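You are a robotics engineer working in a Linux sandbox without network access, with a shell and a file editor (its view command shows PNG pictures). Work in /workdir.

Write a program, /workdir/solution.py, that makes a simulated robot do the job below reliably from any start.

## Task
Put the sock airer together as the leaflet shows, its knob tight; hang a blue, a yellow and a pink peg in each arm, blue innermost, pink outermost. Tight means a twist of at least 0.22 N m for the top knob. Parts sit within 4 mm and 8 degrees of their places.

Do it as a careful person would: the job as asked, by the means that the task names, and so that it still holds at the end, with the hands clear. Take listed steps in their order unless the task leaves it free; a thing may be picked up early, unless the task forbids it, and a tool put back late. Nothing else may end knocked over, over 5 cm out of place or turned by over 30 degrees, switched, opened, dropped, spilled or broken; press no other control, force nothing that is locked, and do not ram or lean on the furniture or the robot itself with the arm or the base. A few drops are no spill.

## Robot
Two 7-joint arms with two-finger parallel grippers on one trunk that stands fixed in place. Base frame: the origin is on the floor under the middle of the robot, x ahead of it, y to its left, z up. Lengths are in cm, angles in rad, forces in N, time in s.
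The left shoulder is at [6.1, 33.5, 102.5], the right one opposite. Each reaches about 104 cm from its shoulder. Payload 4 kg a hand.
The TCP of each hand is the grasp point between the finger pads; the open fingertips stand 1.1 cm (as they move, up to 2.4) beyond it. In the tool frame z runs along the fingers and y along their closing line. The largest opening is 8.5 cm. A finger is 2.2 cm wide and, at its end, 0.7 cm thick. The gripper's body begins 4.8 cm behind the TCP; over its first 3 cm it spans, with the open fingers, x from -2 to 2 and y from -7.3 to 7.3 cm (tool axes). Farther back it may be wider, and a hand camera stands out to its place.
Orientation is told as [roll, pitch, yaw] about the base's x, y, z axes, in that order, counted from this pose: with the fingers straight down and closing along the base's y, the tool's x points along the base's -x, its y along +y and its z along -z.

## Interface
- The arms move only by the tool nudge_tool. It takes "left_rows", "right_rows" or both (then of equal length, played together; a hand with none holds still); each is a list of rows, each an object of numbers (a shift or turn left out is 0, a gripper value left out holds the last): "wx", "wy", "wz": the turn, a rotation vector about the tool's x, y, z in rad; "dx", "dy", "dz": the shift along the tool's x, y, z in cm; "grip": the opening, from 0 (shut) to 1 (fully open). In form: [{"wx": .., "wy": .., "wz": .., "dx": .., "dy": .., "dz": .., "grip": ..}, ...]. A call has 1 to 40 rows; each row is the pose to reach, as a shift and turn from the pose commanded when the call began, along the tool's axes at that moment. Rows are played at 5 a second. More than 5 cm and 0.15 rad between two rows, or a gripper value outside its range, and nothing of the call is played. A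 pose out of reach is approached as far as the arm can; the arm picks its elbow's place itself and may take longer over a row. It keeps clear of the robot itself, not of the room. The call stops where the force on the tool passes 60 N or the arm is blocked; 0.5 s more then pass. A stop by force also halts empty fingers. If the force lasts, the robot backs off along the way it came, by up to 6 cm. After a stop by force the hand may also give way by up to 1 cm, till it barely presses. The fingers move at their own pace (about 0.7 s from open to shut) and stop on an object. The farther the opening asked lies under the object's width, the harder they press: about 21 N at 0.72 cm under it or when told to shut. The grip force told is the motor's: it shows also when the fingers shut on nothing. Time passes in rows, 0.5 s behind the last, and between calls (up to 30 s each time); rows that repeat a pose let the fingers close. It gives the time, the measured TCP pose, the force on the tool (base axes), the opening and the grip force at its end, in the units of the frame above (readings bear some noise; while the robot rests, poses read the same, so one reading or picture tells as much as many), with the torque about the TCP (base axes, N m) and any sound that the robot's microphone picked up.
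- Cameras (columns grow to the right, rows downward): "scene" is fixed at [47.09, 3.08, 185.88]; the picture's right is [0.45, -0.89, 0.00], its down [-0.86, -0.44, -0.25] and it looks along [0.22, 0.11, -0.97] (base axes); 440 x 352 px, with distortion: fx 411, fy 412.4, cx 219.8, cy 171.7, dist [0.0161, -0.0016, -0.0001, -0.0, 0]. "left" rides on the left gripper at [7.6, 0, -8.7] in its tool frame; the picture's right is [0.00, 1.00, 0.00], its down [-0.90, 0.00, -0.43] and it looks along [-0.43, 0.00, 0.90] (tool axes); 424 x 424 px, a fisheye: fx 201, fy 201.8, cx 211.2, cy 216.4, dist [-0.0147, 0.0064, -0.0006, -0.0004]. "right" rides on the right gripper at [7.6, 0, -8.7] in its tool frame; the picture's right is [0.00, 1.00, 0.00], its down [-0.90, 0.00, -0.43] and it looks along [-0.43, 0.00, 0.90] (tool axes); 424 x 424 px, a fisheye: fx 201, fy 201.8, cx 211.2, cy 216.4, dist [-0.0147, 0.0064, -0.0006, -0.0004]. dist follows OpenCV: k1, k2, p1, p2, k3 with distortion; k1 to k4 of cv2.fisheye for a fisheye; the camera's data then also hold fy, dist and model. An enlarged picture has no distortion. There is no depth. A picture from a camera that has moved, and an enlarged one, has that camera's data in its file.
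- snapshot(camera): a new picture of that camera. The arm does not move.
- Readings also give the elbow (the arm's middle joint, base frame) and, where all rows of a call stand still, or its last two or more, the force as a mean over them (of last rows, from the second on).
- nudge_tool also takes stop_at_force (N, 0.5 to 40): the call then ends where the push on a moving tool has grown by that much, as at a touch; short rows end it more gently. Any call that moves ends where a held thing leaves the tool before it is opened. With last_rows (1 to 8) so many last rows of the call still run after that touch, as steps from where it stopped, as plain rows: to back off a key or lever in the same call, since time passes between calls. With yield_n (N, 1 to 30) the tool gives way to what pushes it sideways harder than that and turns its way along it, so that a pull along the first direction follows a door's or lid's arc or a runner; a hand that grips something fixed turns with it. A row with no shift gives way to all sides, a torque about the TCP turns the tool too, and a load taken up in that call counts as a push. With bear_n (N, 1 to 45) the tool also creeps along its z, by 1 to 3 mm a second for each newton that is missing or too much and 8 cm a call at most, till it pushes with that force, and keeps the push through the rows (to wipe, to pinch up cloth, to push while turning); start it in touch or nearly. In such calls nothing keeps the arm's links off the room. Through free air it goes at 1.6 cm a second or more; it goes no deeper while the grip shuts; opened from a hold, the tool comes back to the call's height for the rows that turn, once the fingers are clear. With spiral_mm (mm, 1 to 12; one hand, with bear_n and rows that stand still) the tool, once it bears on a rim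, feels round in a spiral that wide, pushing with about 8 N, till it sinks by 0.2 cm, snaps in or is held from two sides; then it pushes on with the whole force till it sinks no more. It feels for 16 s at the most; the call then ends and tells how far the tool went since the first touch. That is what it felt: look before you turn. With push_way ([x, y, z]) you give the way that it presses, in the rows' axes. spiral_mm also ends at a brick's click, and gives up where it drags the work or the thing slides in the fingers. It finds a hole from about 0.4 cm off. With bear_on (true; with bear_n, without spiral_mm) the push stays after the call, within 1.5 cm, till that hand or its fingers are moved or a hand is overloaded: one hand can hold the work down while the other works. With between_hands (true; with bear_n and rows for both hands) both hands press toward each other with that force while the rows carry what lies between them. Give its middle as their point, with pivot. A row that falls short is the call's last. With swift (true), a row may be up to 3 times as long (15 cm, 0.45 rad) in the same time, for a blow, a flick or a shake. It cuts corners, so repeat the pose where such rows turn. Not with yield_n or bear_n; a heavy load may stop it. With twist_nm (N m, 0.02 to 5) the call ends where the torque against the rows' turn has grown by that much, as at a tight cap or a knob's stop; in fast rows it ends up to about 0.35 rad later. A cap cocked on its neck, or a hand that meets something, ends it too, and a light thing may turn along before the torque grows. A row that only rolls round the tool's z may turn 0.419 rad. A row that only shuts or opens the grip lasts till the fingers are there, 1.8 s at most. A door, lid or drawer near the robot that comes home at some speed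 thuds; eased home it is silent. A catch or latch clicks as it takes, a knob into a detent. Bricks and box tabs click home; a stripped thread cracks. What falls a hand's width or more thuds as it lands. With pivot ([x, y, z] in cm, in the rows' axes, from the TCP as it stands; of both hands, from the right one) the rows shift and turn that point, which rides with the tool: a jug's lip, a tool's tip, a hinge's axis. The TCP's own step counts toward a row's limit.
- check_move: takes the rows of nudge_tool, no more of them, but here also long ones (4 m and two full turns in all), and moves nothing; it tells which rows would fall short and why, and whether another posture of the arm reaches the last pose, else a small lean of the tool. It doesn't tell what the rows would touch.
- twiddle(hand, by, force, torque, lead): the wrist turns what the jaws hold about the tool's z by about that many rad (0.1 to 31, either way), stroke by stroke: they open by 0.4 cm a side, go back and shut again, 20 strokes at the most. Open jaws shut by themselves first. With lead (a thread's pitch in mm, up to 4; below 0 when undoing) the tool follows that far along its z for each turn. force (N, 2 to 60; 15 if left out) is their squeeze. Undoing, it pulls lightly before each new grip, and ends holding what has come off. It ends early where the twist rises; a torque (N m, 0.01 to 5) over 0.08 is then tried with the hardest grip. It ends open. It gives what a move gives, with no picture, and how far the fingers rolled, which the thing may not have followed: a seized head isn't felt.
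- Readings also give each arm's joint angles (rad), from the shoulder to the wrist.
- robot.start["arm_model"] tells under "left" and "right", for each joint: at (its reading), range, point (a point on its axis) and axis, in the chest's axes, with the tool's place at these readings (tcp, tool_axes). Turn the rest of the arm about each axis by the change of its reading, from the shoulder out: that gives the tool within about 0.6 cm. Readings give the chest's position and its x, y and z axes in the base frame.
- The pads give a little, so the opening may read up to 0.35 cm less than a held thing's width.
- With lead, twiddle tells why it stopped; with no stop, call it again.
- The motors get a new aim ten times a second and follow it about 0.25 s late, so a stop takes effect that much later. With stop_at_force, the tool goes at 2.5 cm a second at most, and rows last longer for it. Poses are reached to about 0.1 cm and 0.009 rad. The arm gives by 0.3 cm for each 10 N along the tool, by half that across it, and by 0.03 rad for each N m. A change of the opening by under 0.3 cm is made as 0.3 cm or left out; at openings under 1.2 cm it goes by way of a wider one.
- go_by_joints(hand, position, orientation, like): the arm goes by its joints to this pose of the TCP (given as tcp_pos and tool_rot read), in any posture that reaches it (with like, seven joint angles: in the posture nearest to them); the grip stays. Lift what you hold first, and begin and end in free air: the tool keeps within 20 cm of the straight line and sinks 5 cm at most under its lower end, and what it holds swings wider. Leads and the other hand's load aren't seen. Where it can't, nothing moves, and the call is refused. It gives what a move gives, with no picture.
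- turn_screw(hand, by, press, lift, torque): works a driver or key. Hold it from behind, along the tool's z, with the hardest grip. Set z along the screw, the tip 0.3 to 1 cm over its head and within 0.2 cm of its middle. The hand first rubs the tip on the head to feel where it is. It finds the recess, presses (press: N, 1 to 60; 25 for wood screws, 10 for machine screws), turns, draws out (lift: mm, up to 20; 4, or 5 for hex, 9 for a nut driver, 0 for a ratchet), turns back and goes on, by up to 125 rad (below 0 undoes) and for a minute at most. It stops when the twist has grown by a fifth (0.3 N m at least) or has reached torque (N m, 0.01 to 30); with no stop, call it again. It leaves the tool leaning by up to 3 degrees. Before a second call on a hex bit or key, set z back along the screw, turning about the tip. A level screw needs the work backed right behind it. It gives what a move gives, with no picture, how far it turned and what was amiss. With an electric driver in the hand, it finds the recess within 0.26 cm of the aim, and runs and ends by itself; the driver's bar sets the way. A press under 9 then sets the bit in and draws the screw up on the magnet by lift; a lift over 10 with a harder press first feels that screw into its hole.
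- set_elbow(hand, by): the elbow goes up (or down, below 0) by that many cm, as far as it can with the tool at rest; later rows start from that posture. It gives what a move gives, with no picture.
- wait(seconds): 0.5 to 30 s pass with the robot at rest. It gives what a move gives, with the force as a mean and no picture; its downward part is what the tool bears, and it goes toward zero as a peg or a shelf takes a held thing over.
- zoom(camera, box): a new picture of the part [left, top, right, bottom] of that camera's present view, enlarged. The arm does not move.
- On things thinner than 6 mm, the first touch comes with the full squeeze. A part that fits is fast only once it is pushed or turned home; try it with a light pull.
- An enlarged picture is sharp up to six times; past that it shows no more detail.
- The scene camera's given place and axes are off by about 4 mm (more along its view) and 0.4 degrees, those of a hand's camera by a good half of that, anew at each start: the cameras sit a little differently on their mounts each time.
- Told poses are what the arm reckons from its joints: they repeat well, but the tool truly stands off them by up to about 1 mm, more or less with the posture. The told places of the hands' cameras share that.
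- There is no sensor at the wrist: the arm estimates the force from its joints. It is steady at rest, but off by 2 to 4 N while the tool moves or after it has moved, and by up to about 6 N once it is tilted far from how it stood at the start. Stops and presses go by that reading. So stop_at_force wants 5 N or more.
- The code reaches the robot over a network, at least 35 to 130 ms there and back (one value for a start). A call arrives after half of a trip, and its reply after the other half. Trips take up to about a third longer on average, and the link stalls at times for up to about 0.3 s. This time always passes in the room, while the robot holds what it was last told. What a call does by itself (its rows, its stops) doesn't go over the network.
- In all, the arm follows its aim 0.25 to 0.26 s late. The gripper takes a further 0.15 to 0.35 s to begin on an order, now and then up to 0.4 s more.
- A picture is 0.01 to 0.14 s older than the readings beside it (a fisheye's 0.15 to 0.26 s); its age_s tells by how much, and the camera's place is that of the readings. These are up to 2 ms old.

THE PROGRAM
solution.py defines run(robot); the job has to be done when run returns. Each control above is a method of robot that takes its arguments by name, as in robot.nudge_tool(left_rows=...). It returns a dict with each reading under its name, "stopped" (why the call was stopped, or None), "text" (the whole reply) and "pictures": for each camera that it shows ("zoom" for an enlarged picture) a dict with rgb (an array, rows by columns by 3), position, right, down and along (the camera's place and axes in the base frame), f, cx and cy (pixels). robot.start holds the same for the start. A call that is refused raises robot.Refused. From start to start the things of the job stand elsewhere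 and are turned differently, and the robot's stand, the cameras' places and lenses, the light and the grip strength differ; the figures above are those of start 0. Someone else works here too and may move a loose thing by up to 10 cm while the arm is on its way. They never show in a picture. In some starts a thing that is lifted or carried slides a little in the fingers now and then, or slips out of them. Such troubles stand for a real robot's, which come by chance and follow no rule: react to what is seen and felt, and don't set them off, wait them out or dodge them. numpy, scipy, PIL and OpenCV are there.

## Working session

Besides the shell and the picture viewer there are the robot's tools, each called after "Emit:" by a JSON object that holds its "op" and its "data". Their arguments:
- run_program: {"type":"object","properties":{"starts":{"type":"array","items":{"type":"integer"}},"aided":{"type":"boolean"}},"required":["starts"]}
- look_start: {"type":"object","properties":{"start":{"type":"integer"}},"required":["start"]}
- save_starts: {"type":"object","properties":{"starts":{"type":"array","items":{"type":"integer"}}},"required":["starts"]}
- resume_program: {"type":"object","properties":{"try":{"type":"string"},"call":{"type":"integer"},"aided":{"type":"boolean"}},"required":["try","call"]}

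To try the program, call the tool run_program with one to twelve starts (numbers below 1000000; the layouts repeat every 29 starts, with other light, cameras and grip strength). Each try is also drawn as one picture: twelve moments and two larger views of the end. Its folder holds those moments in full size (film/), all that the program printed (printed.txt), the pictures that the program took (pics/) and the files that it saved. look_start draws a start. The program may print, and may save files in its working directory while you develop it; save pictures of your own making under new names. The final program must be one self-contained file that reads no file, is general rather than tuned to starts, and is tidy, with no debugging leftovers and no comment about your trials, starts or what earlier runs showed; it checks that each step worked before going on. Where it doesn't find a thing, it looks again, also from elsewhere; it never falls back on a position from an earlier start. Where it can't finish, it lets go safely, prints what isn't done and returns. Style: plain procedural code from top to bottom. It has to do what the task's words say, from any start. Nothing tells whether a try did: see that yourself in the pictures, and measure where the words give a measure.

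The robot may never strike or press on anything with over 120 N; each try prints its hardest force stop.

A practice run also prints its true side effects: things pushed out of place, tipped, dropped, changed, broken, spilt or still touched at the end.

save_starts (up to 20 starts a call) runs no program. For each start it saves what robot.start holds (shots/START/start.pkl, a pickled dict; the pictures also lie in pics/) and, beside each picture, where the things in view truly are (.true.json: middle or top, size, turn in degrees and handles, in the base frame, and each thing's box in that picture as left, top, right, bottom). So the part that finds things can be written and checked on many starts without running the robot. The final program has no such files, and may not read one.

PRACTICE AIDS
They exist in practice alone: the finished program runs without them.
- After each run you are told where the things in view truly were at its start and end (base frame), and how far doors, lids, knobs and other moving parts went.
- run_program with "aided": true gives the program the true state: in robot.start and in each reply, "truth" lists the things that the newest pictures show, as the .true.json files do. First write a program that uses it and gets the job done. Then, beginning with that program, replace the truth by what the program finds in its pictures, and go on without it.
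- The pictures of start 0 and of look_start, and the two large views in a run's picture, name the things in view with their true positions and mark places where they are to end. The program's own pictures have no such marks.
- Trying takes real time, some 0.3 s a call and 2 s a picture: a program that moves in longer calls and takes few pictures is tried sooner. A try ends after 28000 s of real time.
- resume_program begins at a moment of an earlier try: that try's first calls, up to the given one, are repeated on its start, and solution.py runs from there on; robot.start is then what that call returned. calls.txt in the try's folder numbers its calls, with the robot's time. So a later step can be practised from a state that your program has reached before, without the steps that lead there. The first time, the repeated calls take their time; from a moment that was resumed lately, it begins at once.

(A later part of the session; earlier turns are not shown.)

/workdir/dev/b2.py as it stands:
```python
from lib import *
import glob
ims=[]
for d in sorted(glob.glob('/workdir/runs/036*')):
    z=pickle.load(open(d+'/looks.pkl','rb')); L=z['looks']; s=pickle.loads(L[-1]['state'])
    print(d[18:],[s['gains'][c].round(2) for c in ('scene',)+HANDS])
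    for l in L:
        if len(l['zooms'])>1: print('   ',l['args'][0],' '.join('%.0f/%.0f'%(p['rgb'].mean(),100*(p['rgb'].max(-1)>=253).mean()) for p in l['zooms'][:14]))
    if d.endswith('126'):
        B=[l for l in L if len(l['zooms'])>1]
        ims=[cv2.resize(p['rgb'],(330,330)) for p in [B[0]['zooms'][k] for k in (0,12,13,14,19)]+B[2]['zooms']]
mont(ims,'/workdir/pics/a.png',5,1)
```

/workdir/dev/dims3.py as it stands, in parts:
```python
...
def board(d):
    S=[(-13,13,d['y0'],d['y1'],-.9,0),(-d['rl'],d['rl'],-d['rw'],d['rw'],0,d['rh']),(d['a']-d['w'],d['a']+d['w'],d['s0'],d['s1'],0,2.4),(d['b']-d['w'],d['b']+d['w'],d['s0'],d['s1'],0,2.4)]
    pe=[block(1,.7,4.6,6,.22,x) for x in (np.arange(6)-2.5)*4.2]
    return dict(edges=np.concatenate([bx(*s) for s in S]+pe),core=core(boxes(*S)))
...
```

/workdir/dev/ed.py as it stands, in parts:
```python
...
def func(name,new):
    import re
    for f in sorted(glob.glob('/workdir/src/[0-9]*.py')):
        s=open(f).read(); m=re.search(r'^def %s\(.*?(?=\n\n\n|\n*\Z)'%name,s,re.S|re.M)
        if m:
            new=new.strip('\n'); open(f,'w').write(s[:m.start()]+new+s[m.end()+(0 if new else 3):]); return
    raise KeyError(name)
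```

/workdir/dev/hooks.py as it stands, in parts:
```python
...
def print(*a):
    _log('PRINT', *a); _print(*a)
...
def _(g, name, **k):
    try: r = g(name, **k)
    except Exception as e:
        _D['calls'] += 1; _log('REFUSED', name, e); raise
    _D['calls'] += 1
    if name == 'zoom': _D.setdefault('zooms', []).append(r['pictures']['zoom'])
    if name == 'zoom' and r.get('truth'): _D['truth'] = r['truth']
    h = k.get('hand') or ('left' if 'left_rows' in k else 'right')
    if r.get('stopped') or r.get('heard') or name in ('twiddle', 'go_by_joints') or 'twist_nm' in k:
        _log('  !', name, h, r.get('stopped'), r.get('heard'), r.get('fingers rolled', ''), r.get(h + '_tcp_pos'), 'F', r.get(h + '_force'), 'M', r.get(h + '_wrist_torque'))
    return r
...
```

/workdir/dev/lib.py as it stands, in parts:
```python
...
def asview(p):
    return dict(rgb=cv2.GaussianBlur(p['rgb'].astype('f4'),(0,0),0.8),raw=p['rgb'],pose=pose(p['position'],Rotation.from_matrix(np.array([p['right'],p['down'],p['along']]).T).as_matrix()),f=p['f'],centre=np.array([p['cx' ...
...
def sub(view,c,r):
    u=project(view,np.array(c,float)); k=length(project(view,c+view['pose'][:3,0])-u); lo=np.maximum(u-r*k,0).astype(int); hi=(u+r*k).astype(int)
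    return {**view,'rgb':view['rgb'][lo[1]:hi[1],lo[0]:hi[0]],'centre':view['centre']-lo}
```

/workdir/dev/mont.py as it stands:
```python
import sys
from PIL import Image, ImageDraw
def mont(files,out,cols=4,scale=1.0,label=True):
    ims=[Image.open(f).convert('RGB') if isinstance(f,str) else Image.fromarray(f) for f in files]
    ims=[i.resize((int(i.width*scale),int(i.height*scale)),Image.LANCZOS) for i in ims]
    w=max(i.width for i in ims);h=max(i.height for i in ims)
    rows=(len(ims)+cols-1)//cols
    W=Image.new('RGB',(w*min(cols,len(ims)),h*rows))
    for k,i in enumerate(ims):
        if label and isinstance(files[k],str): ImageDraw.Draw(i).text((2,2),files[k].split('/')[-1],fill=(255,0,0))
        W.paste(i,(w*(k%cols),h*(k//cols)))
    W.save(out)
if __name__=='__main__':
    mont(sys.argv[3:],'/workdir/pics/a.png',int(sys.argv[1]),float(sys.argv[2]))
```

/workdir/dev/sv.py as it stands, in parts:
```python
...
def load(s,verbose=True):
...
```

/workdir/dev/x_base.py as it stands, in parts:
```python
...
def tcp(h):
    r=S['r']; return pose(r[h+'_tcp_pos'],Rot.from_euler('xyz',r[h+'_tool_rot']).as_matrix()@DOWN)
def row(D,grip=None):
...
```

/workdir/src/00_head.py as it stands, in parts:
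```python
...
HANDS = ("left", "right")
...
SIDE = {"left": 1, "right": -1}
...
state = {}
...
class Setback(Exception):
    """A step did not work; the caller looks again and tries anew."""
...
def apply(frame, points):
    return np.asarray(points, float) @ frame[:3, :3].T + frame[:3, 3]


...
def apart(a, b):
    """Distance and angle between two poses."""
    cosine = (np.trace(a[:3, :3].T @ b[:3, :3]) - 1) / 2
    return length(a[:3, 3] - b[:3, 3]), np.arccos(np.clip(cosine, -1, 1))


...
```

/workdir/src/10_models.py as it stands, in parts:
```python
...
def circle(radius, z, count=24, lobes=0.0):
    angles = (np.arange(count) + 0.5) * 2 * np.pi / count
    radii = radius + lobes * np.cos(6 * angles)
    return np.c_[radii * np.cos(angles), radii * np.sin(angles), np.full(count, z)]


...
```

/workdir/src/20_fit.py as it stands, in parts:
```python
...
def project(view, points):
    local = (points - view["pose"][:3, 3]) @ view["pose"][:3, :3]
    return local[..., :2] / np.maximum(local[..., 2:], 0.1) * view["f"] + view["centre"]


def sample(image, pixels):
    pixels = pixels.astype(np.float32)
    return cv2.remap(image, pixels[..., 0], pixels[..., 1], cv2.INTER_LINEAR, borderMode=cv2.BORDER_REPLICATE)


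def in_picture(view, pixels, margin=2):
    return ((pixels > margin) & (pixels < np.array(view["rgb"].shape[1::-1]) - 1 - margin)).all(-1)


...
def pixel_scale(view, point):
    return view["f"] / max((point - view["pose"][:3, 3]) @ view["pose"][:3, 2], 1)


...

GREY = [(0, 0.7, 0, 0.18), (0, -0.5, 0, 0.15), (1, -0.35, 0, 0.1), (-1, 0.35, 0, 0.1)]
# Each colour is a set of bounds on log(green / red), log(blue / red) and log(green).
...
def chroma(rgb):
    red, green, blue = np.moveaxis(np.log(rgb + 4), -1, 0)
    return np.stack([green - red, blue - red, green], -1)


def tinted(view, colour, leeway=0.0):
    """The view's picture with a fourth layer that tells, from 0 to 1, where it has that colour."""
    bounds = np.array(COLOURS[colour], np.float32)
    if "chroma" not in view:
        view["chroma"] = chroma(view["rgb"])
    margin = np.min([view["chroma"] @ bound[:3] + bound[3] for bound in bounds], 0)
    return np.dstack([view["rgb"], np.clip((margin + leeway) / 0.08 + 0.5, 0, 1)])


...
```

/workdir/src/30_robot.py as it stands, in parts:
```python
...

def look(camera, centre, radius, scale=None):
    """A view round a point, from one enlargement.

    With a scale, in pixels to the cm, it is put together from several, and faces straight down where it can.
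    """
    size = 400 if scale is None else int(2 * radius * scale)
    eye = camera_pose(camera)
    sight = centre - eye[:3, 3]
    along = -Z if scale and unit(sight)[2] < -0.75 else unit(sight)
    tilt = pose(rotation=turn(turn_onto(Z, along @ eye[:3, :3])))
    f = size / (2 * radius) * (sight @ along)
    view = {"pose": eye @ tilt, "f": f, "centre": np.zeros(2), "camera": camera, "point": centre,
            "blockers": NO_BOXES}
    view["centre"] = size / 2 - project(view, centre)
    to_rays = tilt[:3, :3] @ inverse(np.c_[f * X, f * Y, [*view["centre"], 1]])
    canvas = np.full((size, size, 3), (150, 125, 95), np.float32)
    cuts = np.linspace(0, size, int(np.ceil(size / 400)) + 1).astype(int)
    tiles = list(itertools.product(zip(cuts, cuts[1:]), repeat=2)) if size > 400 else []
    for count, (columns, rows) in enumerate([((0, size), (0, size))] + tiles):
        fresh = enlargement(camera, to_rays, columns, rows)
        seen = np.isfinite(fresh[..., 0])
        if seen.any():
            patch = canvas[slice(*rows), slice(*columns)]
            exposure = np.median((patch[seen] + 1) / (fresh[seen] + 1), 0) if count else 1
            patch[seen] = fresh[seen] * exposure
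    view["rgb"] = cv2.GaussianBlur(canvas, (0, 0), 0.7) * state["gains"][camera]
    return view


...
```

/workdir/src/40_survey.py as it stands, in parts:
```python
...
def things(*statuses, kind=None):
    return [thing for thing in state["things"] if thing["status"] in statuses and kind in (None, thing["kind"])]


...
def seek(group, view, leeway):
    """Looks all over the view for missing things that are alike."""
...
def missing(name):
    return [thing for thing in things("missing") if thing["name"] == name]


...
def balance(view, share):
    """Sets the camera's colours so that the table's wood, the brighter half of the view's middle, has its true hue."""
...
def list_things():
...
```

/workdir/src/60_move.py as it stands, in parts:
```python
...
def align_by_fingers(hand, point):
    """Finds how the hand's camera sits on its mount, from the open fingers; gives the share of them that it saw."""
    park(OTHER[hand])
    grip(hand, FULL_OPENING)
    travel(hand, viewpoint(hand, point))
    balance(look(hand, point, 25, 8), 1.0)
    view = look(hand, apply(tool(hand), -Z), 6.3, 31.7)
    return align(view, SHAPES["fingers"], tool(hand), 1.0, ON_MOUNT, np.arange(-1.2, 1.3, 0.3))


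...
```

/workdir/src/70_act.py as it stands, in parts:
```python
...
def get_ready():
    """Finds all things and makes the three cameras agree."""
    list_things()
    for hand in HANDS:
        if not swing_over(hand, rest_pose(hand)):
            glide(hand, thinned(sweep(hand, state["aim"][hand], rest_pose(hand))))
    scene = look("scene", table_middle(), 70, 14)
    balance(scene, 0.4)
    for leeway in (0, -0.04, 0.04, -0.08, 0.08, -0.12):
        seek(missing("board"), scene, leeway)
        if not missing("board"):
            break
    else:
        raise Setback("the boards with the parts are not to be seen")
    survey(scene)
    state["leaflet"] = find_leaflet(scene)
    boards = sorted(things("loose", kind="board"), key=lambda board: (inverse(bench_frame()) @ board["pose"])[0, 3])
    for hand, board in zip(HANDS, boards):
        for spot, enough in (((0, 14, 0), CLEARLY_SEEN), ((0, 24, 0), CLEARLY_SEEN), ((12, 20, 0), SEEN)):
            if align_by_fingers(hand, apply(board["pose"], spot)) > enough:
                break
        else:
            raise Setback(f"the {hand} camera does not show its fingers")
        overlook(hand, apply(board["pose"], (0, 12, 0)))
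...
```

```bash
cd /workdir/dev && cat lib.py && OMP_NUM_THREADS=1 python b2.py
```

```text
import glob,pickle,sys,time,json
import numpy as np
np.set_printoptions(precision=3,suppress=True,linewidth=170)
for _f in sorted(glob.glob('/workdir/src/[0-9]*.py')):
    exec(compile(open(_f).read(),_f,'exec'))
sys.path.insert(0,'/workdir/dev')
from mont import mont
def zp(n): return pickle.load(open(glob.glob(f'/workdir/runs/{n}*')[0]+'/z.pkl','rb'))
def asview(p):
    return dict(rgb=cv2.GaussianBlur(p['rgb'].astype('f4'),(0,0),0.8),raw=p['rgb'],pose=pose(p['position'],Rotation.from_matrix(np.array([p['right'],p['down'],p['along']]).T).as_matrix()),f=p['f'],centre=np.array([p['cx'],p['cy']]),blockers=np.zeros((0,15)))
def draw(view,items,s=2,gamma=0.8):
    im=cv2.resize((255*(np.clip(view.get('raw',view['rgb']),0,255)/255.)**gamma).astype('u1'),None,fx=s,fy=s,interpolation=cv2.INTER_CUBIC)
    for k,(model,T) in enumerate(items):
        _,px,n,o,_=visible_edges(model,T,view)
        for u,oo in zip(px,o): cv2.circle(im,tuple(np.round(((u+.5)*s-.5)*16).astype(int)),int(9*s),[(255,0,0),(0,0,255),(0,255,255)][k%3],-1,cv2.LINE_AA,4)
    return im
def tpose(t): return pose(t['centre'],turn(Z*t['yaw']*DEG))
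def zs(name):
    z=pickle.load(open(f'/workdir/runs/{name}/z.pkl','rb'))
    for v in z.values(): v['rgb']=v['rgb'].astype('f4')
    return z
def u8(v): return np.clip(v['rgb'],0,255).astype('u1')
def wire(im,view,solids,s=1,col=(0,255,255),off=(0,0)):
    for c in corners(solids):
        p=((project(view,c)-off+.5)*s-.5)
        for i in range(8):
            for b in (1,2,4):
                if not i&b: cv2.line(im,tuple(np.round(p[i]*16).astype(int)),tuple(np.round(p[i|b]*16).astype(int)),col,1,cv2.LINE_AA,4)
    return im
def sub(view,c,r):
    u=project(view,np.array(c,float)); k=length(project(view,c+view['pose'][:3,0])-u); lo=np.maximum(u-r*k,0).astype(int); hi=(u+r*k).astype(int)
    return {**view,'rgb':view['rgb'][lo[1]:hi[1],lo[0]:hi[0]],'centre':view['centre']-lo}
start126 [array([1.05, 1.  , 0.93], dtype=float32), array([1.13, 1.  , 0.92], dtype=float32), array([1.17, 1.  , 0.93], dtype=float32)]
    scene 136/5 96/0 112/1 120/0 93/0 100/0 180/41 157/4 132/8 104/0 97/0 199/34 191/35 170/0
    left 165/0 171/0 136/0 169/0 143/0
    right 187/51 187/13 153/30 206/66 163/30
start202 [array([0.99, 1.  , 1.04], dtype=float32), array([1.01, 1.  , 0.98], dtype=float32), array([0.99, 1.  , 1.02], dtype=float32)]
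    scene 159/18 147/0 153/0 163/10 124/2 112/0 192/23 173/17 156/10 121/3 118/3 220/73 204/70 206/77
    left 135/0 130/0 113/0 166/0 115/0
    right 146/3 179/7 136/22 179/10 125/0
start210 [array([1.  , 1.  , 1.01], dtype=float32), array([0.98, 1.  , 0.98], dtype=float32), array([0.95, 1.  , 1.06], dtype=float32)]
    scene 153/12 122/0 149/0 134/1 107/0 98/0 173/0 158/0 148/5 98/0 96/0 193/25 199/34 175/0
    left 161/22 161/0 123/1 198/48 142/7
    right 122/0 143/0 96/0 137/0 94/0
start216 [array([1.04, 1.  , 0.95], dtype=float32), array([1.  , 1.  , 1.01], dtype=float32), array([1.02, 1.  , 1.  ], dtype=float32)]
    scene 90/0 63/0 72/0 76/0 60/0 71/0 121/0 118/0 91/0 63/0 69/0 129/0 121/0 144/0
    left 148/2 139/0 121/0 174/0 141/1
    right 150/5 159/0 119/0 157/0 117/0
start218 [array([0.97, 1.  , 1.  ], dtype=float32), array([0.97, 1.  , 1.04], dtype=float32), array([0.96, 1.  , 1.03], dtype=float32)]
    scene 150/9 142/0 142/0 156/1 119/0 104/0 172/0 163/0 146/4 120/2 109/0 194/33 192/30 203/60
    left 130/2 117/0 99/0 144/0 117/0
    right 126/2 162/0 92/0 132/0 103/0
start235 [array([1.05, 1.  , 0.99], dtype=float32), array([1.08, 1.  , 0.99], dtype=float32), array([1.08, 1.  , 0.99], dtype=float32)]
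    scene 135/11 92/0 121/0 126/0 94/0 147/4 132/22 165/31 136/8 103/0 152/4 177/42 185/45 163/12
    left 188/46 181/0 177/43 194/17 166/4
    right 166/0 191/48 158/39 188/58 143/11
start237 [array([1.1 , 1.  , 0.98], dtype=float32), array([0.99, 1.  , 1.03], dtype=float32), array([0.96, 1.  , 1.1 ], dtype=float32)]
    scene 136/13 96/0 91/0 97/0 77/0 86/0 119/0 153/3 128/11 82/2 87/0 148/2 175/22 187/39
    left 156/7 149/0 128/1 182/0 151/26
    right 149/25 176/23 138/31 181/63 121/0
start251 [array([1.05, 1.  , 0.94], dtype=float32), array([1.04, 1.  , 0.94], dtype=float32), array([1.  , 1.  , 0.94], dtype=float32)]
    scene 153/14 115/0 154/0 139/0 105/0 110/0 131/0 169/0 127/2 94/0 97/0 192/8 183/33 164/2
    left 147/0 141/0 115/0 182/0 135/0
    right 138/0 183/2 119/0 142/0 114/0
```

View /workdir/pics/a.png

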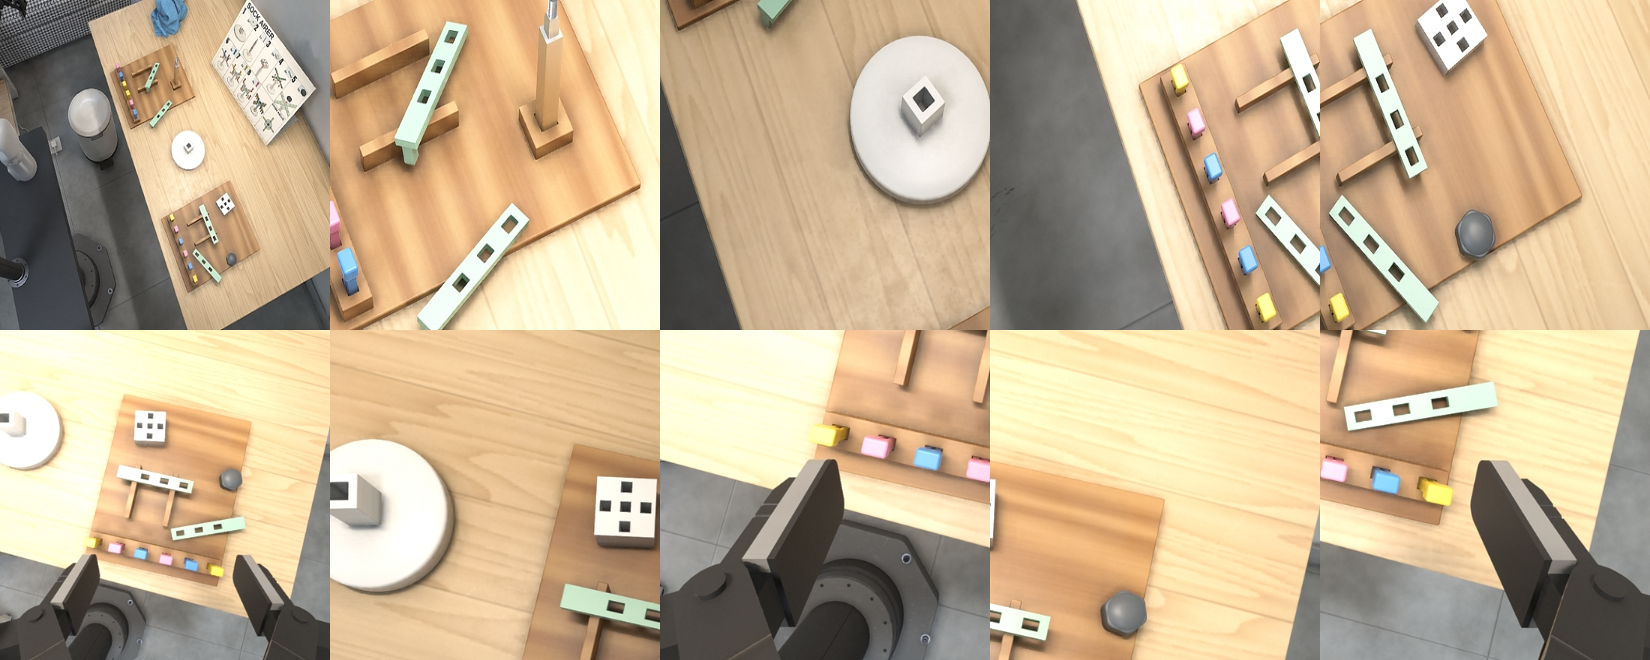

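```bash
cd /workdir/dev && cat > b4.py <<'EOF'
from lib import *
import glob
def est(rgb):
    v=rgb.reshape(-1,3).astype('f4'); c=chroma(v)
    def med(c): return np.median(c[c[:,2]>=np.median(c[:,2])],0)[:2]-(-0.16,-0.43) if len(c)>20 else np.array([9,9.])
    old=med(c)
    ok=(v.max(1)<250)&(np.abs(c[:,0]+.16)<.09)&(np.abs(c[:,1]+.43)<.15)
    return old,med(c[ok]),ok.mean(),(v.max(1)>=250).mean()
for d in sorted(glob.glob('/workdir/runs/036*')):
    z=pickle.load(open(d+'/looks.pkl','rb')); L=z['looks']; print(d[18:],[(l['args'][0][0],l['args'][2:],len(l['zooms'])) for l in L][:0])
    for l in L:
        if l['args'][2:]==(25,8): print('  ',l['args'][0],'bal old %s new %s ok %.2f clip %.2f'%est(l['zooms'][0]['rgb']))
        if l['args'][2:]==(25,16):
            print('      tiles',' '.join('%s %.2f'%(est(p['rgb'])[1].round(2),est(p['rgb'])[3]) for p in l['zooms'][1:]))
EOF
OMP_NUM_THREADS=1 python b4.py
```

```text
start126 []
   left bal old [0.132 0.213] new [-0.012  0.008] ok 0.10 clip 0.45
      tiles [0.04 0.1 ] 0.00 [0.05 0.12] 0.00 [0.04 0.08] 0.00 [0.02 0.06] 0.00
   right bal old [0.156 0.225] new [0.011 0.043] ok 0.11 clip 0.49
      tiles [-0.01  0.01] 0.13 [-0.07 -0.05] 0.31 [-0.01 -0.02] 0.69 [0.   0.03] 0.32
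start202 []
   left bal old [0.016 0.04 ] new [0.014 0.038] ok 0.41 clip 0.00
      tiles [0.02 0.04] 0.00 [0.04 0.09] 0.00 [0.01 0.03] 0.00 [0.03 0.06] 0.00
   right bal old [-0.006 -0.03 ] new [-0.005 -0.021] ok 0.45 clip 0.04
      tiles [-0.01 -0.02] 0.09 [0.02 0.04] 0.26 [-0.01 -0.04] 0.18 [ 0.01 -0.01] 0.00
start210 []
   left bal old [-0.011  0.013] new [-0.     0.016] ok 0.42 clip 0.01
      tiles [-0.02  0.  ] 0.00 [-0.01  0.03] 0.01 [-0.04 -0.06] 0.60 [0.   0.02] 0.14
   right bal old [-0.049 -0.106] new [-0.024 -0.063] ok 0.43 clip 0.00
      tiles [-0.06 -0.11] 0.00 [-0.02 -0.06] 0.00 [-0.05 -0.12] 0.00 [-0.05 -0.13] 0.00
start216 []
   left bal old [ 0.003 -0.007] new [ 0.005 -0.007] ok 0.44 clip 0.01
      tiles [-0.   -0.02] 0.00 [0.01 0.02] 0.01 [ 0.   -0.02] 0.00 [0.02 0.03] 0.02
   right bal old [0.016 0.017] new [0.02  0.022] ok 0.49 clip 0.05
      tiles [0.01 0.01] 0.00 [0.04 0.06] 0.00 [0.01 0.01] 0.00 [0.02 0.02] 0.00
start218 []
   left bal old [-0.025 -0.063] new [-0.029 -0.066] ok 0.43 clip 0.01
      tiles [-0.01 -0.04] 0.00 [-0.01 -0.03] 0.00 [-0.04 -0.08] 0.00 [-0.03 -0.03] 0.00
   right bal old [-0.043 -0.07 ] new [-0.046 -0.06 ] ok 0.46 clip 0.00
      tiles [-0.05 -0.06] 0.01 [-0.03 -0.02] 0.00 [-0.04 -0.07] 0.00 [-0.02 -0.05] 0.00
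start235 []
   left bal old [0.079 0.088] new [-0.013 -0.055] ok 0.22 clip 0.43
      tiles [0.05 0.03] 0.00 [-0.02 -0.05] 0.50 [-0.02 -0.09] 0.41 [-0.02 -0.06] 0.16
   right bal old [0.063 0.072] new [-0.008  0.084] ok 0.19 clip 0.43
      tiles [-0.05 -0.11] 0.57 [-0.01  0.09] 0.41 [-0.05 -0.11] 0.61 [-0.01 -0.02] 0.19
start237 []
   left bal old [-0.005 -0.039] new [-0.019 -0.062] ok 0.35 clip 0.17
      tiles [-0.02 -0.07] 0.00 [-0.02 -0.05] 0.01 [0.05 0.05] 0.00 [-0.02 -0.04] 0.32
   right bal old [-0.037 -0.136] new [-0.041  0.017] ok 0.26 clip 0.35
      tiles [-0.    0.07] 0.32 [0.02 0.09] 0.32 [0.03 0.13] 0.67 [0.03 0.12] 0.01
start251 []
   left bal old [0.039 0.107] new [0.033 0.091] ok 0.44 clip 0.04
      tiles [0.02 0.08] 0.00 [0.04 0.12] 0.00 [0.04 0.09] 0.00 [0.03 0.11] 0.00
   right bal old [0.001 0.064] new [0.002 0.067] ok 0.53 clip 0.01
      tiles [0.   0.06] 0.04 [0.02 0.1 ] 0.00 [-0.    0.06] 0.00 [0.01 0.1 ] 0.00
```

```bash
cd /workdir/dev && cat > b5.py <<'EOF'
from lib import *
import glob
def est(rgb):
    v=rgb.reshape(-1,3).astype('f4'); c=chroma(v)
    def med(c): return np.median(c[c[:,2]>=np.median(c[:,2])],0)[:2]-(-0.16,-0.43) if len(c)>20 else np.array([9,9.])
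    ok=(v.max(1)<250)&(np.abs(c[:,0]+.16)<.12)&(np.abs(c[:,1]+.43)<.2)
    return med(c[ok])
for d in sorted(glob.glob('/workdir/runs/036*')):
    z=pickle.load(open(d+'/looks.pkl','rb')); L=z['looks']; s=pickle.loads(L[-1]['state']); print(d[18:])
    F=[t for t in s['things'] if t['kind']=='foot'][0]['pose']
    for l in L:
        for k,p in enumerate(l['zooms']):
            v=asview(p); u=project(v,apply(F,np.r_[circle(4.5,1.9,60),circle(6,1.9,80)])); ok=in_picture(v,u)
            if ok.sum()>20:
                c=sample(v['rgb'],u[ok][None])[0]; m=np.median(c,0); a=np.pi*(8.5*pixel_scale(v,F[:3,3]))**2*ok.mean()/v['rgb'][...,0].size
                print('   %-5s %-8s %2d area %.2f'%(l['args'][0],l['args'][2:],k,a),m.round(),chroma(m)[:2].round(2),'wood',est(p['rgb']).round(2),'sat %.3f'%(p['rgb'].min(-1)>=245).mean())
EOF
OMP_NUM_THREADS=1 python b5.py; cat > b6.py <<'EOF'
from lib import *
import glob,os
o=[]
for n in range(200,229):
    f=glob.glob(f'/workdir/shots/{n}/pics/*scene.true.json')
    if not f: continue
    T=json.load(open(f[0])); T=T if isinstance(T,list) else T.get('things',T)
    o.append([ (t['name'],t.get('centre')) for t in T if 'foot' in t['name']])
print(o[:29])
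EOF
python b6.py | head -c 1500
```

```text
start126
   scene (70, 14)  0 area 0.01 [247. 221. 181.] [-0.11 -0.31] wood [0.02 0.07] sat 0.015
   scene (70, 14) 13 area 0.24 [210. 181. 148.] [-0.14 -0.34] wood [0.02 0.1 ] sat 0.001
   left  (25, 8)   0 area 0.03 [83. 76. 70.] [-0.08 -0.16] wood [-0.05 -0.02] sat 0.033
   left  (6.3, 31.7)  0 area 0.03 [71. 65. 61.] [-0.08 -0.14] wood [0.04 0.11] sat 0.000
   left  (25, 16)  0 area 0.03 [242. 229. 192.] [-0.06 -0.22] wood [0.06 0.13] sat 0.000
   left  (25, 16)  4 area 0.09 [235. 220. 182.] [-0.07 -0.25] wood [0.07 0.15] sat 0.000
   right (25, 8)   0 area 0.03 [255. 255. 234.] [ 0.   -0.09] wood [-0.03 -0.  ] sat 0.054
   right (6.3, 31.7)  0 area 0.02 [255. 255. 227.] [-0.   -0.11] wood [-0.05 -0.03] sat 0.040
   right (25, 16)  0 area 0.03 [255. 255. 230.] [-0.  -0.1] wood [-0.05 -0.03] sat 0.044
   right (25, 16)  1 area 0.07 [234. 201. 159.] [-0.15 -0.38] wood [-0.01  0.01] sat 0.075
   right (25, 16)  2 area 0.04 [255. 255. 225.] [ 0.   -0.12] wood [-0.07 -0.06] sat 0.000
   left  (np.float64(0.4433153076661834),)  0 area 0.19 [112.  97.  83.] [-0.13 -0.28] wood [-0.01  0.01] sat 0.000
   left  (np.float64(0.7098122378817294),)  0 area 0.13 [171. 162. 138.] [-0.06 -0.21] wood [0.01 0.02] sat 0.000
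   left  (np.float64(0.44286028147796225),)  0 area 0.16 [109.  97.  83.] [-0.11 -0.27] wood [-0.01  0.01] sat 0.000
   left  (np.float64(0.6123295061536493),)  0 area 0.16 [72. 66. 62.] [-0.08 -0.15] wood [-0.01  0.02] sat 0.000
   left  (np.float64(0.49689251237065013),)  0 area 0.44 [230. 225. 218.] [-0.02 -0.06] wood [0.   0.04] sat 0.000
start202
   scene (70, 14)  0 area 0.02 [254. 219. 164.] [-0.15 -0.43] wood [-0.07 -0.13] sat 0.003
   scene (70, 14) 13 area 0.18 [255. 223. 168.] [-0.13 -0.41] wood [-0.07 -0.11] sat 0.066
   scene (70, 14) 14 area 0.05 [255. 222. 165.] [-0.14 -0.43] wood [-0.01  0.01] sat 0.000
   left  (25, 8)   0 area 0.03 [45. 43. 40.] [-0.04 -0.11] wood [0.02 0.04] sat 0.000
   left  (6.3, 31.7)  0 area 0.03 [48. 46. 43.] [-0.04 -0.11] wood [0.02 0.05] sat 0.008
   left  (25, 16)  0 area 0.03 [222. 193. 153.] [-0.13 -0.36] wood [0.02 0.04] sat 0.007
   left  (25, 16)  4 area 0.11 [206. 180. 142.] [-0.14 -0.37] wood [0.03 0.06] sat 0.000
   right (25, 8)   0 area 0.02 [238. 207. 166.] [-0.14 -0.35] wood [-0.   -0.02] sat 0.016
   right (6.3, 31.7)  0 area 0.01 [231. 224. 206.] [-0.03 -0.11] wood [-0.   -0.02] sat 0.000
   right (25, 16)  0 area 0.02 [244. 211. 177.] [-0.14 -0.31] wood [-0.   -0.02] sat 0.016
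   right (25, 16)  1 area 0.04 [250. 247. 232.] [-0.01 -0.07] wood [-0.01 -0.02] sat 0.004
   right (25, 16)  2 area 0.06 [254. 253. 252.] [-0.   -0.01] wood [-0.   -0.01] sat 0.034
   left  (np.float64(0.4239393378455656),)  0 area 0.30 [203. 190. 164.] [-0.06 -0.21] wood [0.02 0.06] sat 0.009
   left  (np.float64(0.5760793764788009),)  0 area 0.27 [40. 37. 33.] [-0.07 -0.18] wood [0.02 0.05] sat 0.000
   left  (np.float64(0.4741105456577969),)  0 area 0.50 [224. 221. 215.] [-0.01 -0.04] wood [0.03 0.07] sat 0.009
start210
   scene (70, 14)  0 area 0.02 [253. 219. 170.] [-0.14 -0.39] wood [-0.05 -0.1 ] sat 0.000
   scene (70, 14) 13 area 0.25 [224. 181. 135.] [-0.21 -0.5 ] wood [-0.06 -0.09] sat 0.000
   left  (25, 8)   0 area 0.04 [58. 51. 47.] [-0.12 -0.2 ] wood [-0.    0.02] sat 0.008
   left  (6.3, 31.7)  0 area 0.03 [58. 52. 47.] [-0.1  -0.19] wood [-0.    0.03] sat 0.004
   left  (25, 16)  0 area 0.03 [254. 224. 173.] [-0.12 -0.38] wood [-0.02  0.01] sat 0.008
   left  (25, 16)  4 area 0.12 [247. 211. 163.] [-0.16 -0.41] wood [-0.    0.02] sat 0.010
   right (25, 8)   0 area 0.03 [231. 223. 209.] [-0.03 -0.1 ] wood [-0.04 -0.09] sat 0.000
   right (6.3, 31.7)  0 area 0.02 [227. 219. 206.] [-0.03 -0.1 ] wood [-0.04 -0.08] sat 0.000
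   right (25, 16)  0 area 0.03 [216. 206. 192.] [-0.04 -0.12] wood [-0.03 -0.08] sat 0.000
   right (25, 16)  1 area 0.10 [202. 187. 167.] [-0.07 -0.19] wood [-0.07 -0.15] sat 0.000
   left  (np.float64(0.4253367971509644),)  0 area 0.37 [181. 157. 142.] [-0.14 -0.24] wood [-0.04 -0.03] sat 0.000
   left  (np.float64(0.42915389091645806),)  0 area 0.35 [200. 169. 146.] [-0.16 -0.3 ] wood [-0.04 -0.04] sat 0.000
   left  (np.float64(0.5876036873225108),)  0 area 0.30 [173. 174. 158.] [ 0.01 -0.09] wood [-0.    0.08] sat 0.182
   left  (np.float64(0.48103108753923285),)  0 area 0.48 [239. 229. 221.] [-0.05 -0.08] wood [-0.03 -0.01] sat 0.024
start216
   scene (70, 14)  0 area 0.01 [167. 147. 119.] [-0.12 -0.33] wood [0.03 0.06] sat 0.000
   scene (70, 14) 13 area 0.22 [175. 155. 125.] [-0.12 -0.32] wood [0.04 0.1 ] sat 0.000
   left  (25, 8)   0 area 0.03 [55. 51. 46.] [-0.06 -0.17] wood [ 0.01 -0.  ] sat 0.002
   left  (6.3, 31.7)  0 area 0.03 [52. 48. 43.] [-0.07 -0.17] wood [0.01 0.01] sat 0.000
   left  (25, 16)  0 area 0.03 [249. 217. 165.] [-0.14 -0.4 ] wood [ 0.   -0.01] sat 0.001
   left  (25, 16)  4 area 0.10 [245. 213. 162.] [-0.14 -0.4 ] wood [0.02 0.03] sat 0.000
   right (25, 8)   0 area 0.03 [245. 218. 169.] [-0.11 -0.36] wood [0.02 0.02] sat 0.036
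   right (6.3, 31.7)  0 area 0.02 [253. 252. 246.] [-0.01 -0.03] wood [0.01 0.02] sat 0.034
   right (25, 16)  0 area 0.03 [248. 222. 174.] [-0.11 -0.35] wood [0.02 0.02] sat 0.037
   right (25, 16)  1 area 0.11 [201. 176. 136.] [-0.13 -0.39] wood [0.01 0.  ] sat 0.000
   left  (np.float64(0.43937623288362715),)  0 area 0.19 [169. 148. 116.] [-0.13 -0.36] wood [-0.01 -0.02] sat 0.000
   left  (np.float64(0.5999159246774611),)  0 area 0.18 [165. 145. 113.] [-0.13 -0.36] wood [-0.   -0.02] sat 0.000
   left  (np.float64(0.49289167912711934),)  0 area 0.45 [202. 198. 185.] [-0.02 -0.08] wood [0. 0.] sat 0.000
start218
   scene (70, 14)  0 area 0.02 [254. 216. 168.] [-0.16 -0.41] wood [-0.04 -0.07] sat 0.009
   scene (70, 14) 13 area 0.23 [254. 216. 168.] [-0.16 -0.4 ] wood [-0.05 -0.06] sat 0.106
   left  (25, 8)   0 area 0.05 [43. 39. 35.] [-0.09 -0.2 ] wood [-0.03 -0.07] sat 0.000
   left  (6.3, 31.7)  0 area 0.04 [40. 36. 32.] [-0.09 -0.21] wood [-0.02 -0.05] sat 0.000
   left  (25, 16)  0 area 0.04 [229. 189. 141.] [-0.19 -0.48] wood [-0.03 -0.07] sat 0.002
   left  (25, 16)  4 area 0.15 [205. 169. 126.] [-0.19 -0.47] wood [-0.03 -0.04] sat 0.000
   right (25, 8)   0 area 0.02 [203. 165. 126.] [-0.2  -0.47] wood [-0.04 -0.06] sat 0.000
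   right (6.3, 31.7)  0 area 0.01 [216. 176. 133.] [-0.2  -0.47] wood [-0.04 -0.05] sat 0.001
   right (25, 16)  0 area 0.02 [222. 182. 140.] [-0.19 -0.45] wood [-0.04 -0.06] sat 0.000
   right (25, 16)  1 area 0.08 [214. 176. 136.] [-0.19 -0.45] wood [-0.05 -0.06] sat 0.000
   left  (np.float64(0.45306345993234326),)  0 area 0.27 [202. 174. 135.] [-0.15 -0.39] wood [-0.03 -0.06] sat 0.000
   left  (np.float64(0.45279299536247736),)  0 area 0.21 [200. 173. 142.] [-0.14 -0.34] wood [-0.04 -0.06] sat 0.000
   left  (np.float64(0.6228557440898347),)  0 area 0.25 [161. 137. 106.] [-0.16 -0.41] wood [-0.04 -0.07] sat 0.000
   left  (np.float64(0.5114905440405845),)  0 area 0.41 [215. 206. 195.] [-0.04 -0.09] wood [-0.03 -0.04] sat 0.000
start235
   scene (70, 14)  0 area 0.01 [253. 228. 179.] [-0.1  -0.34] wood [-0.06 -0.12] sat 0.007
   scene (70, 14) 13 area 0.05 [246. 202. 156.] [-0.2  -0.45] wood [-0.06 -0.08] sat 0.000
   scene (70, 14) 14 area 0.08 [255. 254. 241.] [-0.   -0.05] wood [0.03 0.15] sat 0.050
   scene (70, 14) 18 area 0.09 [253. 211. 163.] [-0.18 -0.43] wood [-0.05 -0.08] sat 0.004
   scene (70, 14) 19 area 0.13 [255. 252. 214.] [-0.01 -0.17] wood [-0.07 -0.13] sat 0.024
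   right (25, 8)   0 area 0.05 [255. 248. 205.] [-0.02 -0.21] wood [-0.    0.11] sat 0.020
   right (6.3, 31.7)  0 area 0.06 [247. 234. 192.] [-0.05 -0.24] wood [0.01 0.03] sat 0.000
   right (25, 16)  0 area 0.05 [247. 235. 192.] [-0.05 -0.25] wood [0.06 0.08] sat 0.001
   right (25, 16)  1 area 0.16 [254. 213. 158.] [-0.17 -0.47] wood [-0.06 -0.13] sat 0.022
   right (25, 16)  2 area 0.08 [255. 254. 218.] [-0.   -0.15] wood [0.01 0.13] sat 0.020
   right (np.float64(0.4761842447137104),)  0 area 0.19 [191. 148. 103.] [-0.25 -0.6 ] wood [-0.07 -0.12] sat 0.000
   right (np.float64(0.7514275739867213),)  0 area 0.14 [247. 201. 144.] [-0.21 -0.53] wood [-0.05 -0.09] sat 0.006
   right (np.float64(0.47869287193177484),)  0 area 0.17 [225. 176. 125.] [-0.24 -0.57] wood [-0.06 -0.1 ] sat 0.000
   right (np.float64(0.7376165285008089),)  0 area 0.17 [238. 198. 145.] [-0.18 -0.48] wood [0.07 0.09] sat 0.000
   right (np.float64(0.5467106890383471),)  0 area 0.39 [226. 204. 181.] [-0.1  -0.22] wood [-0.05 -0.08] sat 0.003
start237
   scene (70, 14)  0 area 0.01 [254. 233. 182.] [-0.09 -0.33] wood [-0.05 -0.1 ] sat 0.008
   scene (70, 14) 13 area 0.12 [254. 215. 166.] [-0.16 -0.42] wood [-0.03 -0.04] sat 0.042
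   scene (70, 14) 14 area 0.11 [249. 207. 157.] [-0.18 -0.45] wood [-0.02 -0.04] sat 0.013
   left  (25, 8)   0 area 0.04 [66. 58. 49.] [-0.11 -0.26] wood [-0.03 -0.07] sat 0.011
   left  (6.3, 31.7)  0 area 0.03 [68. 59. 52.] [-0.12 -0.25] wood [-0.03 -0.08] sat 0.009
   left  (25, 16)  0 area 0.03 [244. 210. 156.] [-0.15 -0.44] wood [-0.01 -0.05] sat 0.012
   left  (25, 16)  4 area 0.12 [254. 220. 164.] [-0.14 -0.43] wood [-0.04 -0.08] sat 0.027
   right (25, 8)   0 area 0.02 [255. 253. 226.] [-0.01 -0.12] wood [-0.04  0.02] sat 0.013
   right (25, 16)  0 area 0.01 [255. 243. 216.] [-0.04 -0.16] wood [0.04 0.13] sat 0.000
   left  (np.float64(0.45321575570538736),)  0 area 0.32 [205. 173. 132.] [-0.16 -0.43] wood [0.02 0.01] sat 0.000
   left  (np.float64(0.45460023134842975),)  0 area 0.36 [205. 174. 132.] [-0.16 -0.43] wood [0.02 0.01] sat 0.001
   left  (np.float64(0.6985505654660965),)  0 area 0.20 [66. 63. 57.] [-0.04 -0.14] wood [0.03 0.02] sat 0.000
   left  (np.float64(0.5100807920301047),)  0 area 0.45 [227. 218. 201.] [-0.04 -0.12] wood [0.02 0.01] sat 0.002
start251
   scene (70, 14)  0 area 0.01 [254. 231. 187.] [-0.09 -0.3 ] wood [-0.02  0.02] sat 0.034
   scene (70, 14) 13 area 0.14 [242. 230. 221.] [-0.05 -0.09] wood [-0.01  0.07] sat 0.000
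   scene (70, 14) 18 area 0.19 [234. 195. 155.] [-0.18 -0.41] wood [-0.02  0.03] sat 0.007
   left  (25, 8)   0 area 0.03 [212. 185. 144.] [-0.13 -0.38] wood [0.04 0.1 ] sat 0.011
   left  (6.3, 31.7)  0 area 0.03 [203. 175. 137.] [-0.14 -0.38] wood [0.04 0.11] sat 0.006
   left  (25, 16)  0 area 0.03 [228. 212. 201.] [-0.07 -0.12] wood [0.04 0.09] sat 0.015
   left  (25, 16)  4 area 0.10 [205. 182. 171.] [-0.12 -0.18] wood [0.04 0.11] sat 0.004
   right (25, 8)   0 area 0.02 [237. 202. 161.] [-0.16 -0.38] wood [0.   0.07] sat 0.004
   right (6.3, 31.7)  0 area 0.02 [214. 181. 145.] [-0.17 -0.38] wood [0.01 0.09] sat 0.000
   right (25, 16)  0 area 0.02 [230. 195. 155.] [-0.17 -0.39] wood [0.   0.07] sat 0.003
   right (25, 16)  1 area 0.08 [239. 203. 162.] [-0.16 -0.38] wood [0.   0.06] sat 0.009
   left  (np.float64(0.4782289458827125),)  0 area 0.42 [206. 192. 176.] [-0.07 -0.16] wood [0.04 0.12] sat 0.002
   left  (np.float64(0.4789560249417254),)  0 area 0.40 [211. 201. 188.] [-0.05 -0.11] wood [0.04 0.12] sat 0.002
   left  (np.float64(0.7372122897432953),)  0 area 0.35 [207. 193. 163.] [-0.07 -0.23] wood [0.04 0.11] sat 0.000
   left  (np.float64(0.5701781370747638),)  0 area 0.29 [190. 194. 197.] [0.02 0.04] wood [0.04 0.1 ] sat 0.000
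[[('airer foot', [48.2, 50.9, 74.6])], [('airer foot', [63.6, -50.2, 74.6])], [('airer foot', [73.8, 9.8, 74.6])], [('airer foot', [71.9, 19.2, 74.6])], [('airer foot', [78.5, 14.6, 74.6])], [('airer foot', [67.0, 12.6, 74.6])], [('airer foot', [57.3, -42.4, 74.6])], [('airer foot', [71.8, 9.8, 74.6])], [('airer foot', [68.2, 9.6, 74.6])], [('airer foot', [49.3, 53.9, 74.6])], [('airer foot', [72.7, 15.2, 74.6])], [('airer foot', [72.3, 11.8, 74.6])], [('airer foot', [75.5, 13.1, 74.6])], [('airer foot', [73.9, 13.0, 74.6])], [('airer foot', [74.1, 7.6, 74.6])], [('airer foot', [65.8, 9.7, 74.6])], [('airer foot', [76.4, 11.4, 74.6])], [('airer foot', [73.0, 19.8, 74.6])], [('airer foot', [76.2, 23.2, 74.6])], [('airer foot', [76.3, 10.9, 74.6])], [('airer foot', [65.1, 19.0, 74.6])], [('airer foot', [70.3, 12.1, 74.6])], [('airer foot', [44.7, 53.9, 74.6])], [('airer foot', [77.8, 24.1, 74.6])], [('airer foot', [73.1, 11.3, 74.6])], [('airer foot', [72.7, 9.7, 74.6])], [('airer foot', [63.3, 13.4, 74.6])], [('airer foot', [70.9, 17.3, 74.6])], [('airer foot', [68.8, 15.5, 74.6])]]
```

```bash
cd /workdir/dev && cat > b5.py <<'EOF'
from lib import *
import glob
def est(rgb):
    v=rgb.reshape(-1,3).astype('f4'); c=chroma(v); top=c[:,2]>=np.median(c[:,2])
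    return np.median(c[top],0)[:2]-(-0.16,-0.43),(v.max(1)>=250).mean()
for d in sorted(glob.glob('/workdir/runs/036*')):
    z=pickle.load(open(d+'/looks.pkl','rb')); L=z['looks']; s=pickle.loads(L[-1]['state'])
    P=np.concatenate([apply(t['pose'],[(x,y,0) for x in range(-11,12) for y in range(1,26)]) for t in s['things'][:2]])
    for l in L:
        if l['args'][2:]==(25,8):
            p=l['zooms'][0]; v=asview(p); u=project(v,P); c=sample(v['rgb'],u[in_picture(v,u)][None])[0]; b=np.median(chroma(c),0)[:2]; w,cl=est(p['rgb'])
            print(d[18:],l['args'][0][0],'board',b.round(2),'wood',w.round(2),'diff',(b-w).round(2),'clip %.2f'%cl)
EOF
OMP_NUM_THREADS=1 python b5.py
```

```text
start126 l board [-0.22 -0.5 ] wood [0.13 0.21] diff [-0.36 -0.71] clip 0.45
start126 r board [-0.23 -0.51] wood [0.16 0.23] diff [-0.39 -0.74] clip 0.49
start202 l board [-0.25 -0.58] wood [0.02 0.04] diff [-0.27 -0.62] clip 0.00
start202 r board [-0.27 -0.63] wood [-0.01 -0.03] diff [-0.26 -0.6 ] clip 0.04
start210 l board [-0.29 -0.62] wood [-0.01  0.01] diff [-0.28 -0.64] clip 0.01
start210 r board [-0.32 -0.72] wood [-0.05 -0.11] diff [-0.27 -0.61] clip 0.00
start216 l board [-0.26 -0.6 ] wood [ 0.   -0.01] diff [-0.26 -0.6 ] clip 0.01
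start216 r board [-0.24 -0.56] wood [0.02 0.02] diff [-0.26 -0.58] clip 0.05
start218 l board [-0.29 -0.66] wood [-0.03 -0.06] diff [-0.27 -0.6 ] clip 0.01
start218 r board [-0.31 -0.66] wood [-0.04 -0.07] diff [-0.27 -0.59] clip 0.00
start235 l board [-0.29 -0.7 ] wood [0.08 0.09] diff [-0.37 -0.79] clip 0.43
start235 r board [-0.3  -0.67] wood [0.06 0.07] diff [-0.36 -0.74] clip 0.43
start237 l board [-0.28 -0.65] wood [-0.01 -0.04] diff [-0.28 -0.61] clip 0.17
start237 r board [-0.37 -0.8 ] wood [-0.04 -0.14] diff [-0.33 -0.67] clip 0.35
start251 l board [-0.21 -0.46] wood [0.04 0.11] diff [-0.25 -0.57] clip 0.04
start251 r board [-0.25 -0.49] wood [0.   0.06] diff [-0.25 -0.56] clip 0.01
```

```bash
cd /workdir && cat dev/ed.py && cat > /tmp/e.py <<'EOF'
import sys; sys.path.insert(0,'dev')
from ed import *
func('balance','''def balance(view):
    """Sets the camera's colours so that the boards, which are too dark to be bleached, have their true hue."""
    grid = [(x, y, 0) for x in range(-11, 12) for y in range(1, 26)]
    pixels = project(view, np.concatenate([apply(board["pose"], grid) for board in things("loose", kind="board")]))
    values = chroma(sample(view["rgb"], pixels[in_picture(view, pixels)][None])[0])
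    green, blue, _ = np.median(values, 0) - (-0.265, -0.595, 0)
    gains = np.exp([green, 0, green - blue]).astype(np.float32)
    state["gains"][view["camera"]] *= gains
    view["rgb"] *= gains
    view.pop("chroma", None)
''')
sub('''    balance(scene, 0.4)
''','')
sub('''        raise Setback("the boards with the parts are not to be seen")
''','''        raise Setback("the boards with the parts are not to be seen")
    balance(scene)
''')
sub('balance(look(hand, point, 25, 8), 1.0)','balance(look(hand, point, 25, 8))')
sub('''        seen = np.isfinite(fresh[..., 0])
        if seen.any():
            patch = canvas[slice(*rows), slice(*columns)]
            exposure = np.median((patch[seen] + 1) / (fresh[seen] + 1), 0) if count else 1
            patch[seen] = fresh[seen] * exposure
''','''        seen, patch = np.isfinite(fresh[..., 0]), canvas[slice(*rows), slice(*columns)]
        patch[seen] = sharpened(patch[seen], fresh[seen]) if count else fresh[seen]
''')
sub('''def look(camera, centre''','''def sharpened(coarse, fine):
    """The fine picture's pixels at the coarse one's exposure; where they are clipped, the coarse ones fill in."""
    sound = (np.maximum(coarse, fine) < CLIPPED).all(1)
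    if not sound.any():
        return fine
    matched = fine * np.median((coarse[sound] + 1) / (fine[sound] + 1), 0)
    return np.where(fine < CLIPPED, matched, np.maximum(matched, coarse))


def look(camera, centre''')
sub('''GREY = [''','''CLIPPED, BLEACHED = 251, 230
GREY = [''')
sub('''    return np.dstack([view["rgb"], np.clip((margin''','''    if colour == "mint":
        margin = np.maximum(margin, (view["rgb"].min(-1) - BLEACHED) / 100)
    return np.dstack([view["rgb"], np.clip((margin''')
EOF
python /tmp/e.py && cat > dev/b7.py <<'EOF'
from lib import *
import glob
# board search without balance under simulated casts
for f in sorted(glob.glob('/workdir/runs/032*/first.pkl'))[int(sys.argv[1])::2]:
    v0=pickle.load(open(f,'rb')); s0=pickle.load(open(f.replace('first','z'),'rb'))['states'][0][1]
    B=[t['pose'] for t in v0['things'] if t['kind']=='board']; out=[]
    for cast in (0,-0.07,0.07,-0.035,0.035):
        state.update(pickle.loads(s0)); list_things()
        for h in HANDS:
            state['reading'][h+'_tcp_pos']=[0,70*SIDE[h],106]; state['reading'][h+'_elbow']=[0,50*SIDE[h],140]; state['reading'][h+'_tool_rot']=[0,0,0]
        v={**v0,'rgb':v0['rgb'].astype('f4')*np.exp([-cast,0,cast]).astype('f4')}; v.pop('chroma'); t=time.time()
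        for k,leeway in enumerate((0, -0.04, 0.04, -0.08, 0.08, -0.12,0.12)):
            seek(missing('board'),v,leeway)
            if not missing('board'): break
        e=[min(apart(t['pose'],b)[0] for b in B) for t in things('loose')]
        state['gains']['scene']=np.ones(3,'f4')
        if e: balance(v)
        out.append('%d:%s%s'%(k,np.round(e,1),np.log(state['gains']['scene']).round(2)[::2] if cast==0 else ''))
    print(f[18:-10],*out,flush=True)
EOF
cd dev; export OMP_NUM_THREADS=1 OPENBLAS_NUM_THREADS=1; (python b7.py 0 > /tmp/o0 2>&1 & python b7.py 1 > /tmp/o1 2>&1; wait); cat /tmp/o0 /tmp/o1
```

```text
import glob
def sub(a,b,n=1):
    fs=[f for f in sorted(glob.glob('/workdir/src/[0-9]*.py'))+['/workdir/dev/hooks.py'] if a in open(f).read()]
    assert len(fs)==1,(fs,a); s=open(fs[0]).read(); assert s.count(a)==n,(s.count(a),a); open(fs[0],'w').write(s.replace(a,b))
def func(name,new):
    import re
    for f in sorted(glob.glob('/workdir/src/[0-9]*.py')):
        s=open(f).read(); m=re.search(r'^def %s\(.*?(?=\n\n\n|\n*\Z)'%name,s,re.S|re.M)
        if m:
            new=new.strip('\n'); open(f,'w').write(s[:m.start()]+new+s[m.end()+(0 if new else 3):]); return
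    raise KeyError(name)
start115 0:[0.  0.4][-0.05  0.06] 3:[0.  0.4] 0:[0.4 0. ] 1:[0.  0.4] 0:[0.  0.4]
start117 0:[0.1 0.2][-0.04  0.08] 3:[ 0.1 27.2] 0:[0.1 0.1] 1:[0.  0.2] 0:[0.1 0.2]
start121 0:[0.  0.9][-0.03  0.06] 3:[0. 0.] 0:[0. 0.] 1:[0. 0.] 0:[0. 0.]
start123 0:[0.  0.5][-0.03  0.06] 3:[0.  0.5] 0:[0.  0.5] 1:[0.  0.5] 0:[0.  0.5]
start128 0:[0.1 0. ][-0.02  0.07] 3:[0.1 0. ] 0:[0.  0.1] 1:[0.1 0. ] 0:[0.1 0. ]
start4 0:[0.4 0. ][-0.02  0.06] 3:[0.4 0. ] 0:[0.4 0. ] 1:[0.4 0. ] 0:[0.4 0. ]
start116 0:[0.  0.1][-0.03  0.09] 3:[0.  0.1] 0:[0.1 0. ] 1:[0.  0.1] 0:[0.  0.1]
start118 0:[0.1 0. ][-0.03  0.05] 1:[78.6 77.5] 0:[0. 0.] 0:[78.6 78.3] 0:[0. 0.]
start122 0:[0. 0.][-0.04  0.07] 5:[0. 0.] 0:[0. 0.] 1:[0. 0.] 0:[0. 0.]
start127 0:[0.4 0.9][-0.03  0.07] 3:[72.5  0.4] 0:[0.4 0.6] 1:[0.4 1.9] 0:[0.4 0.6]
start130 0:[0.5 0.7][-0.04  0.05] 3:[0.5 0.7] 0:[0.7 0.5] 1:[0.5 0.7] 0:[0.5 0.7]
```

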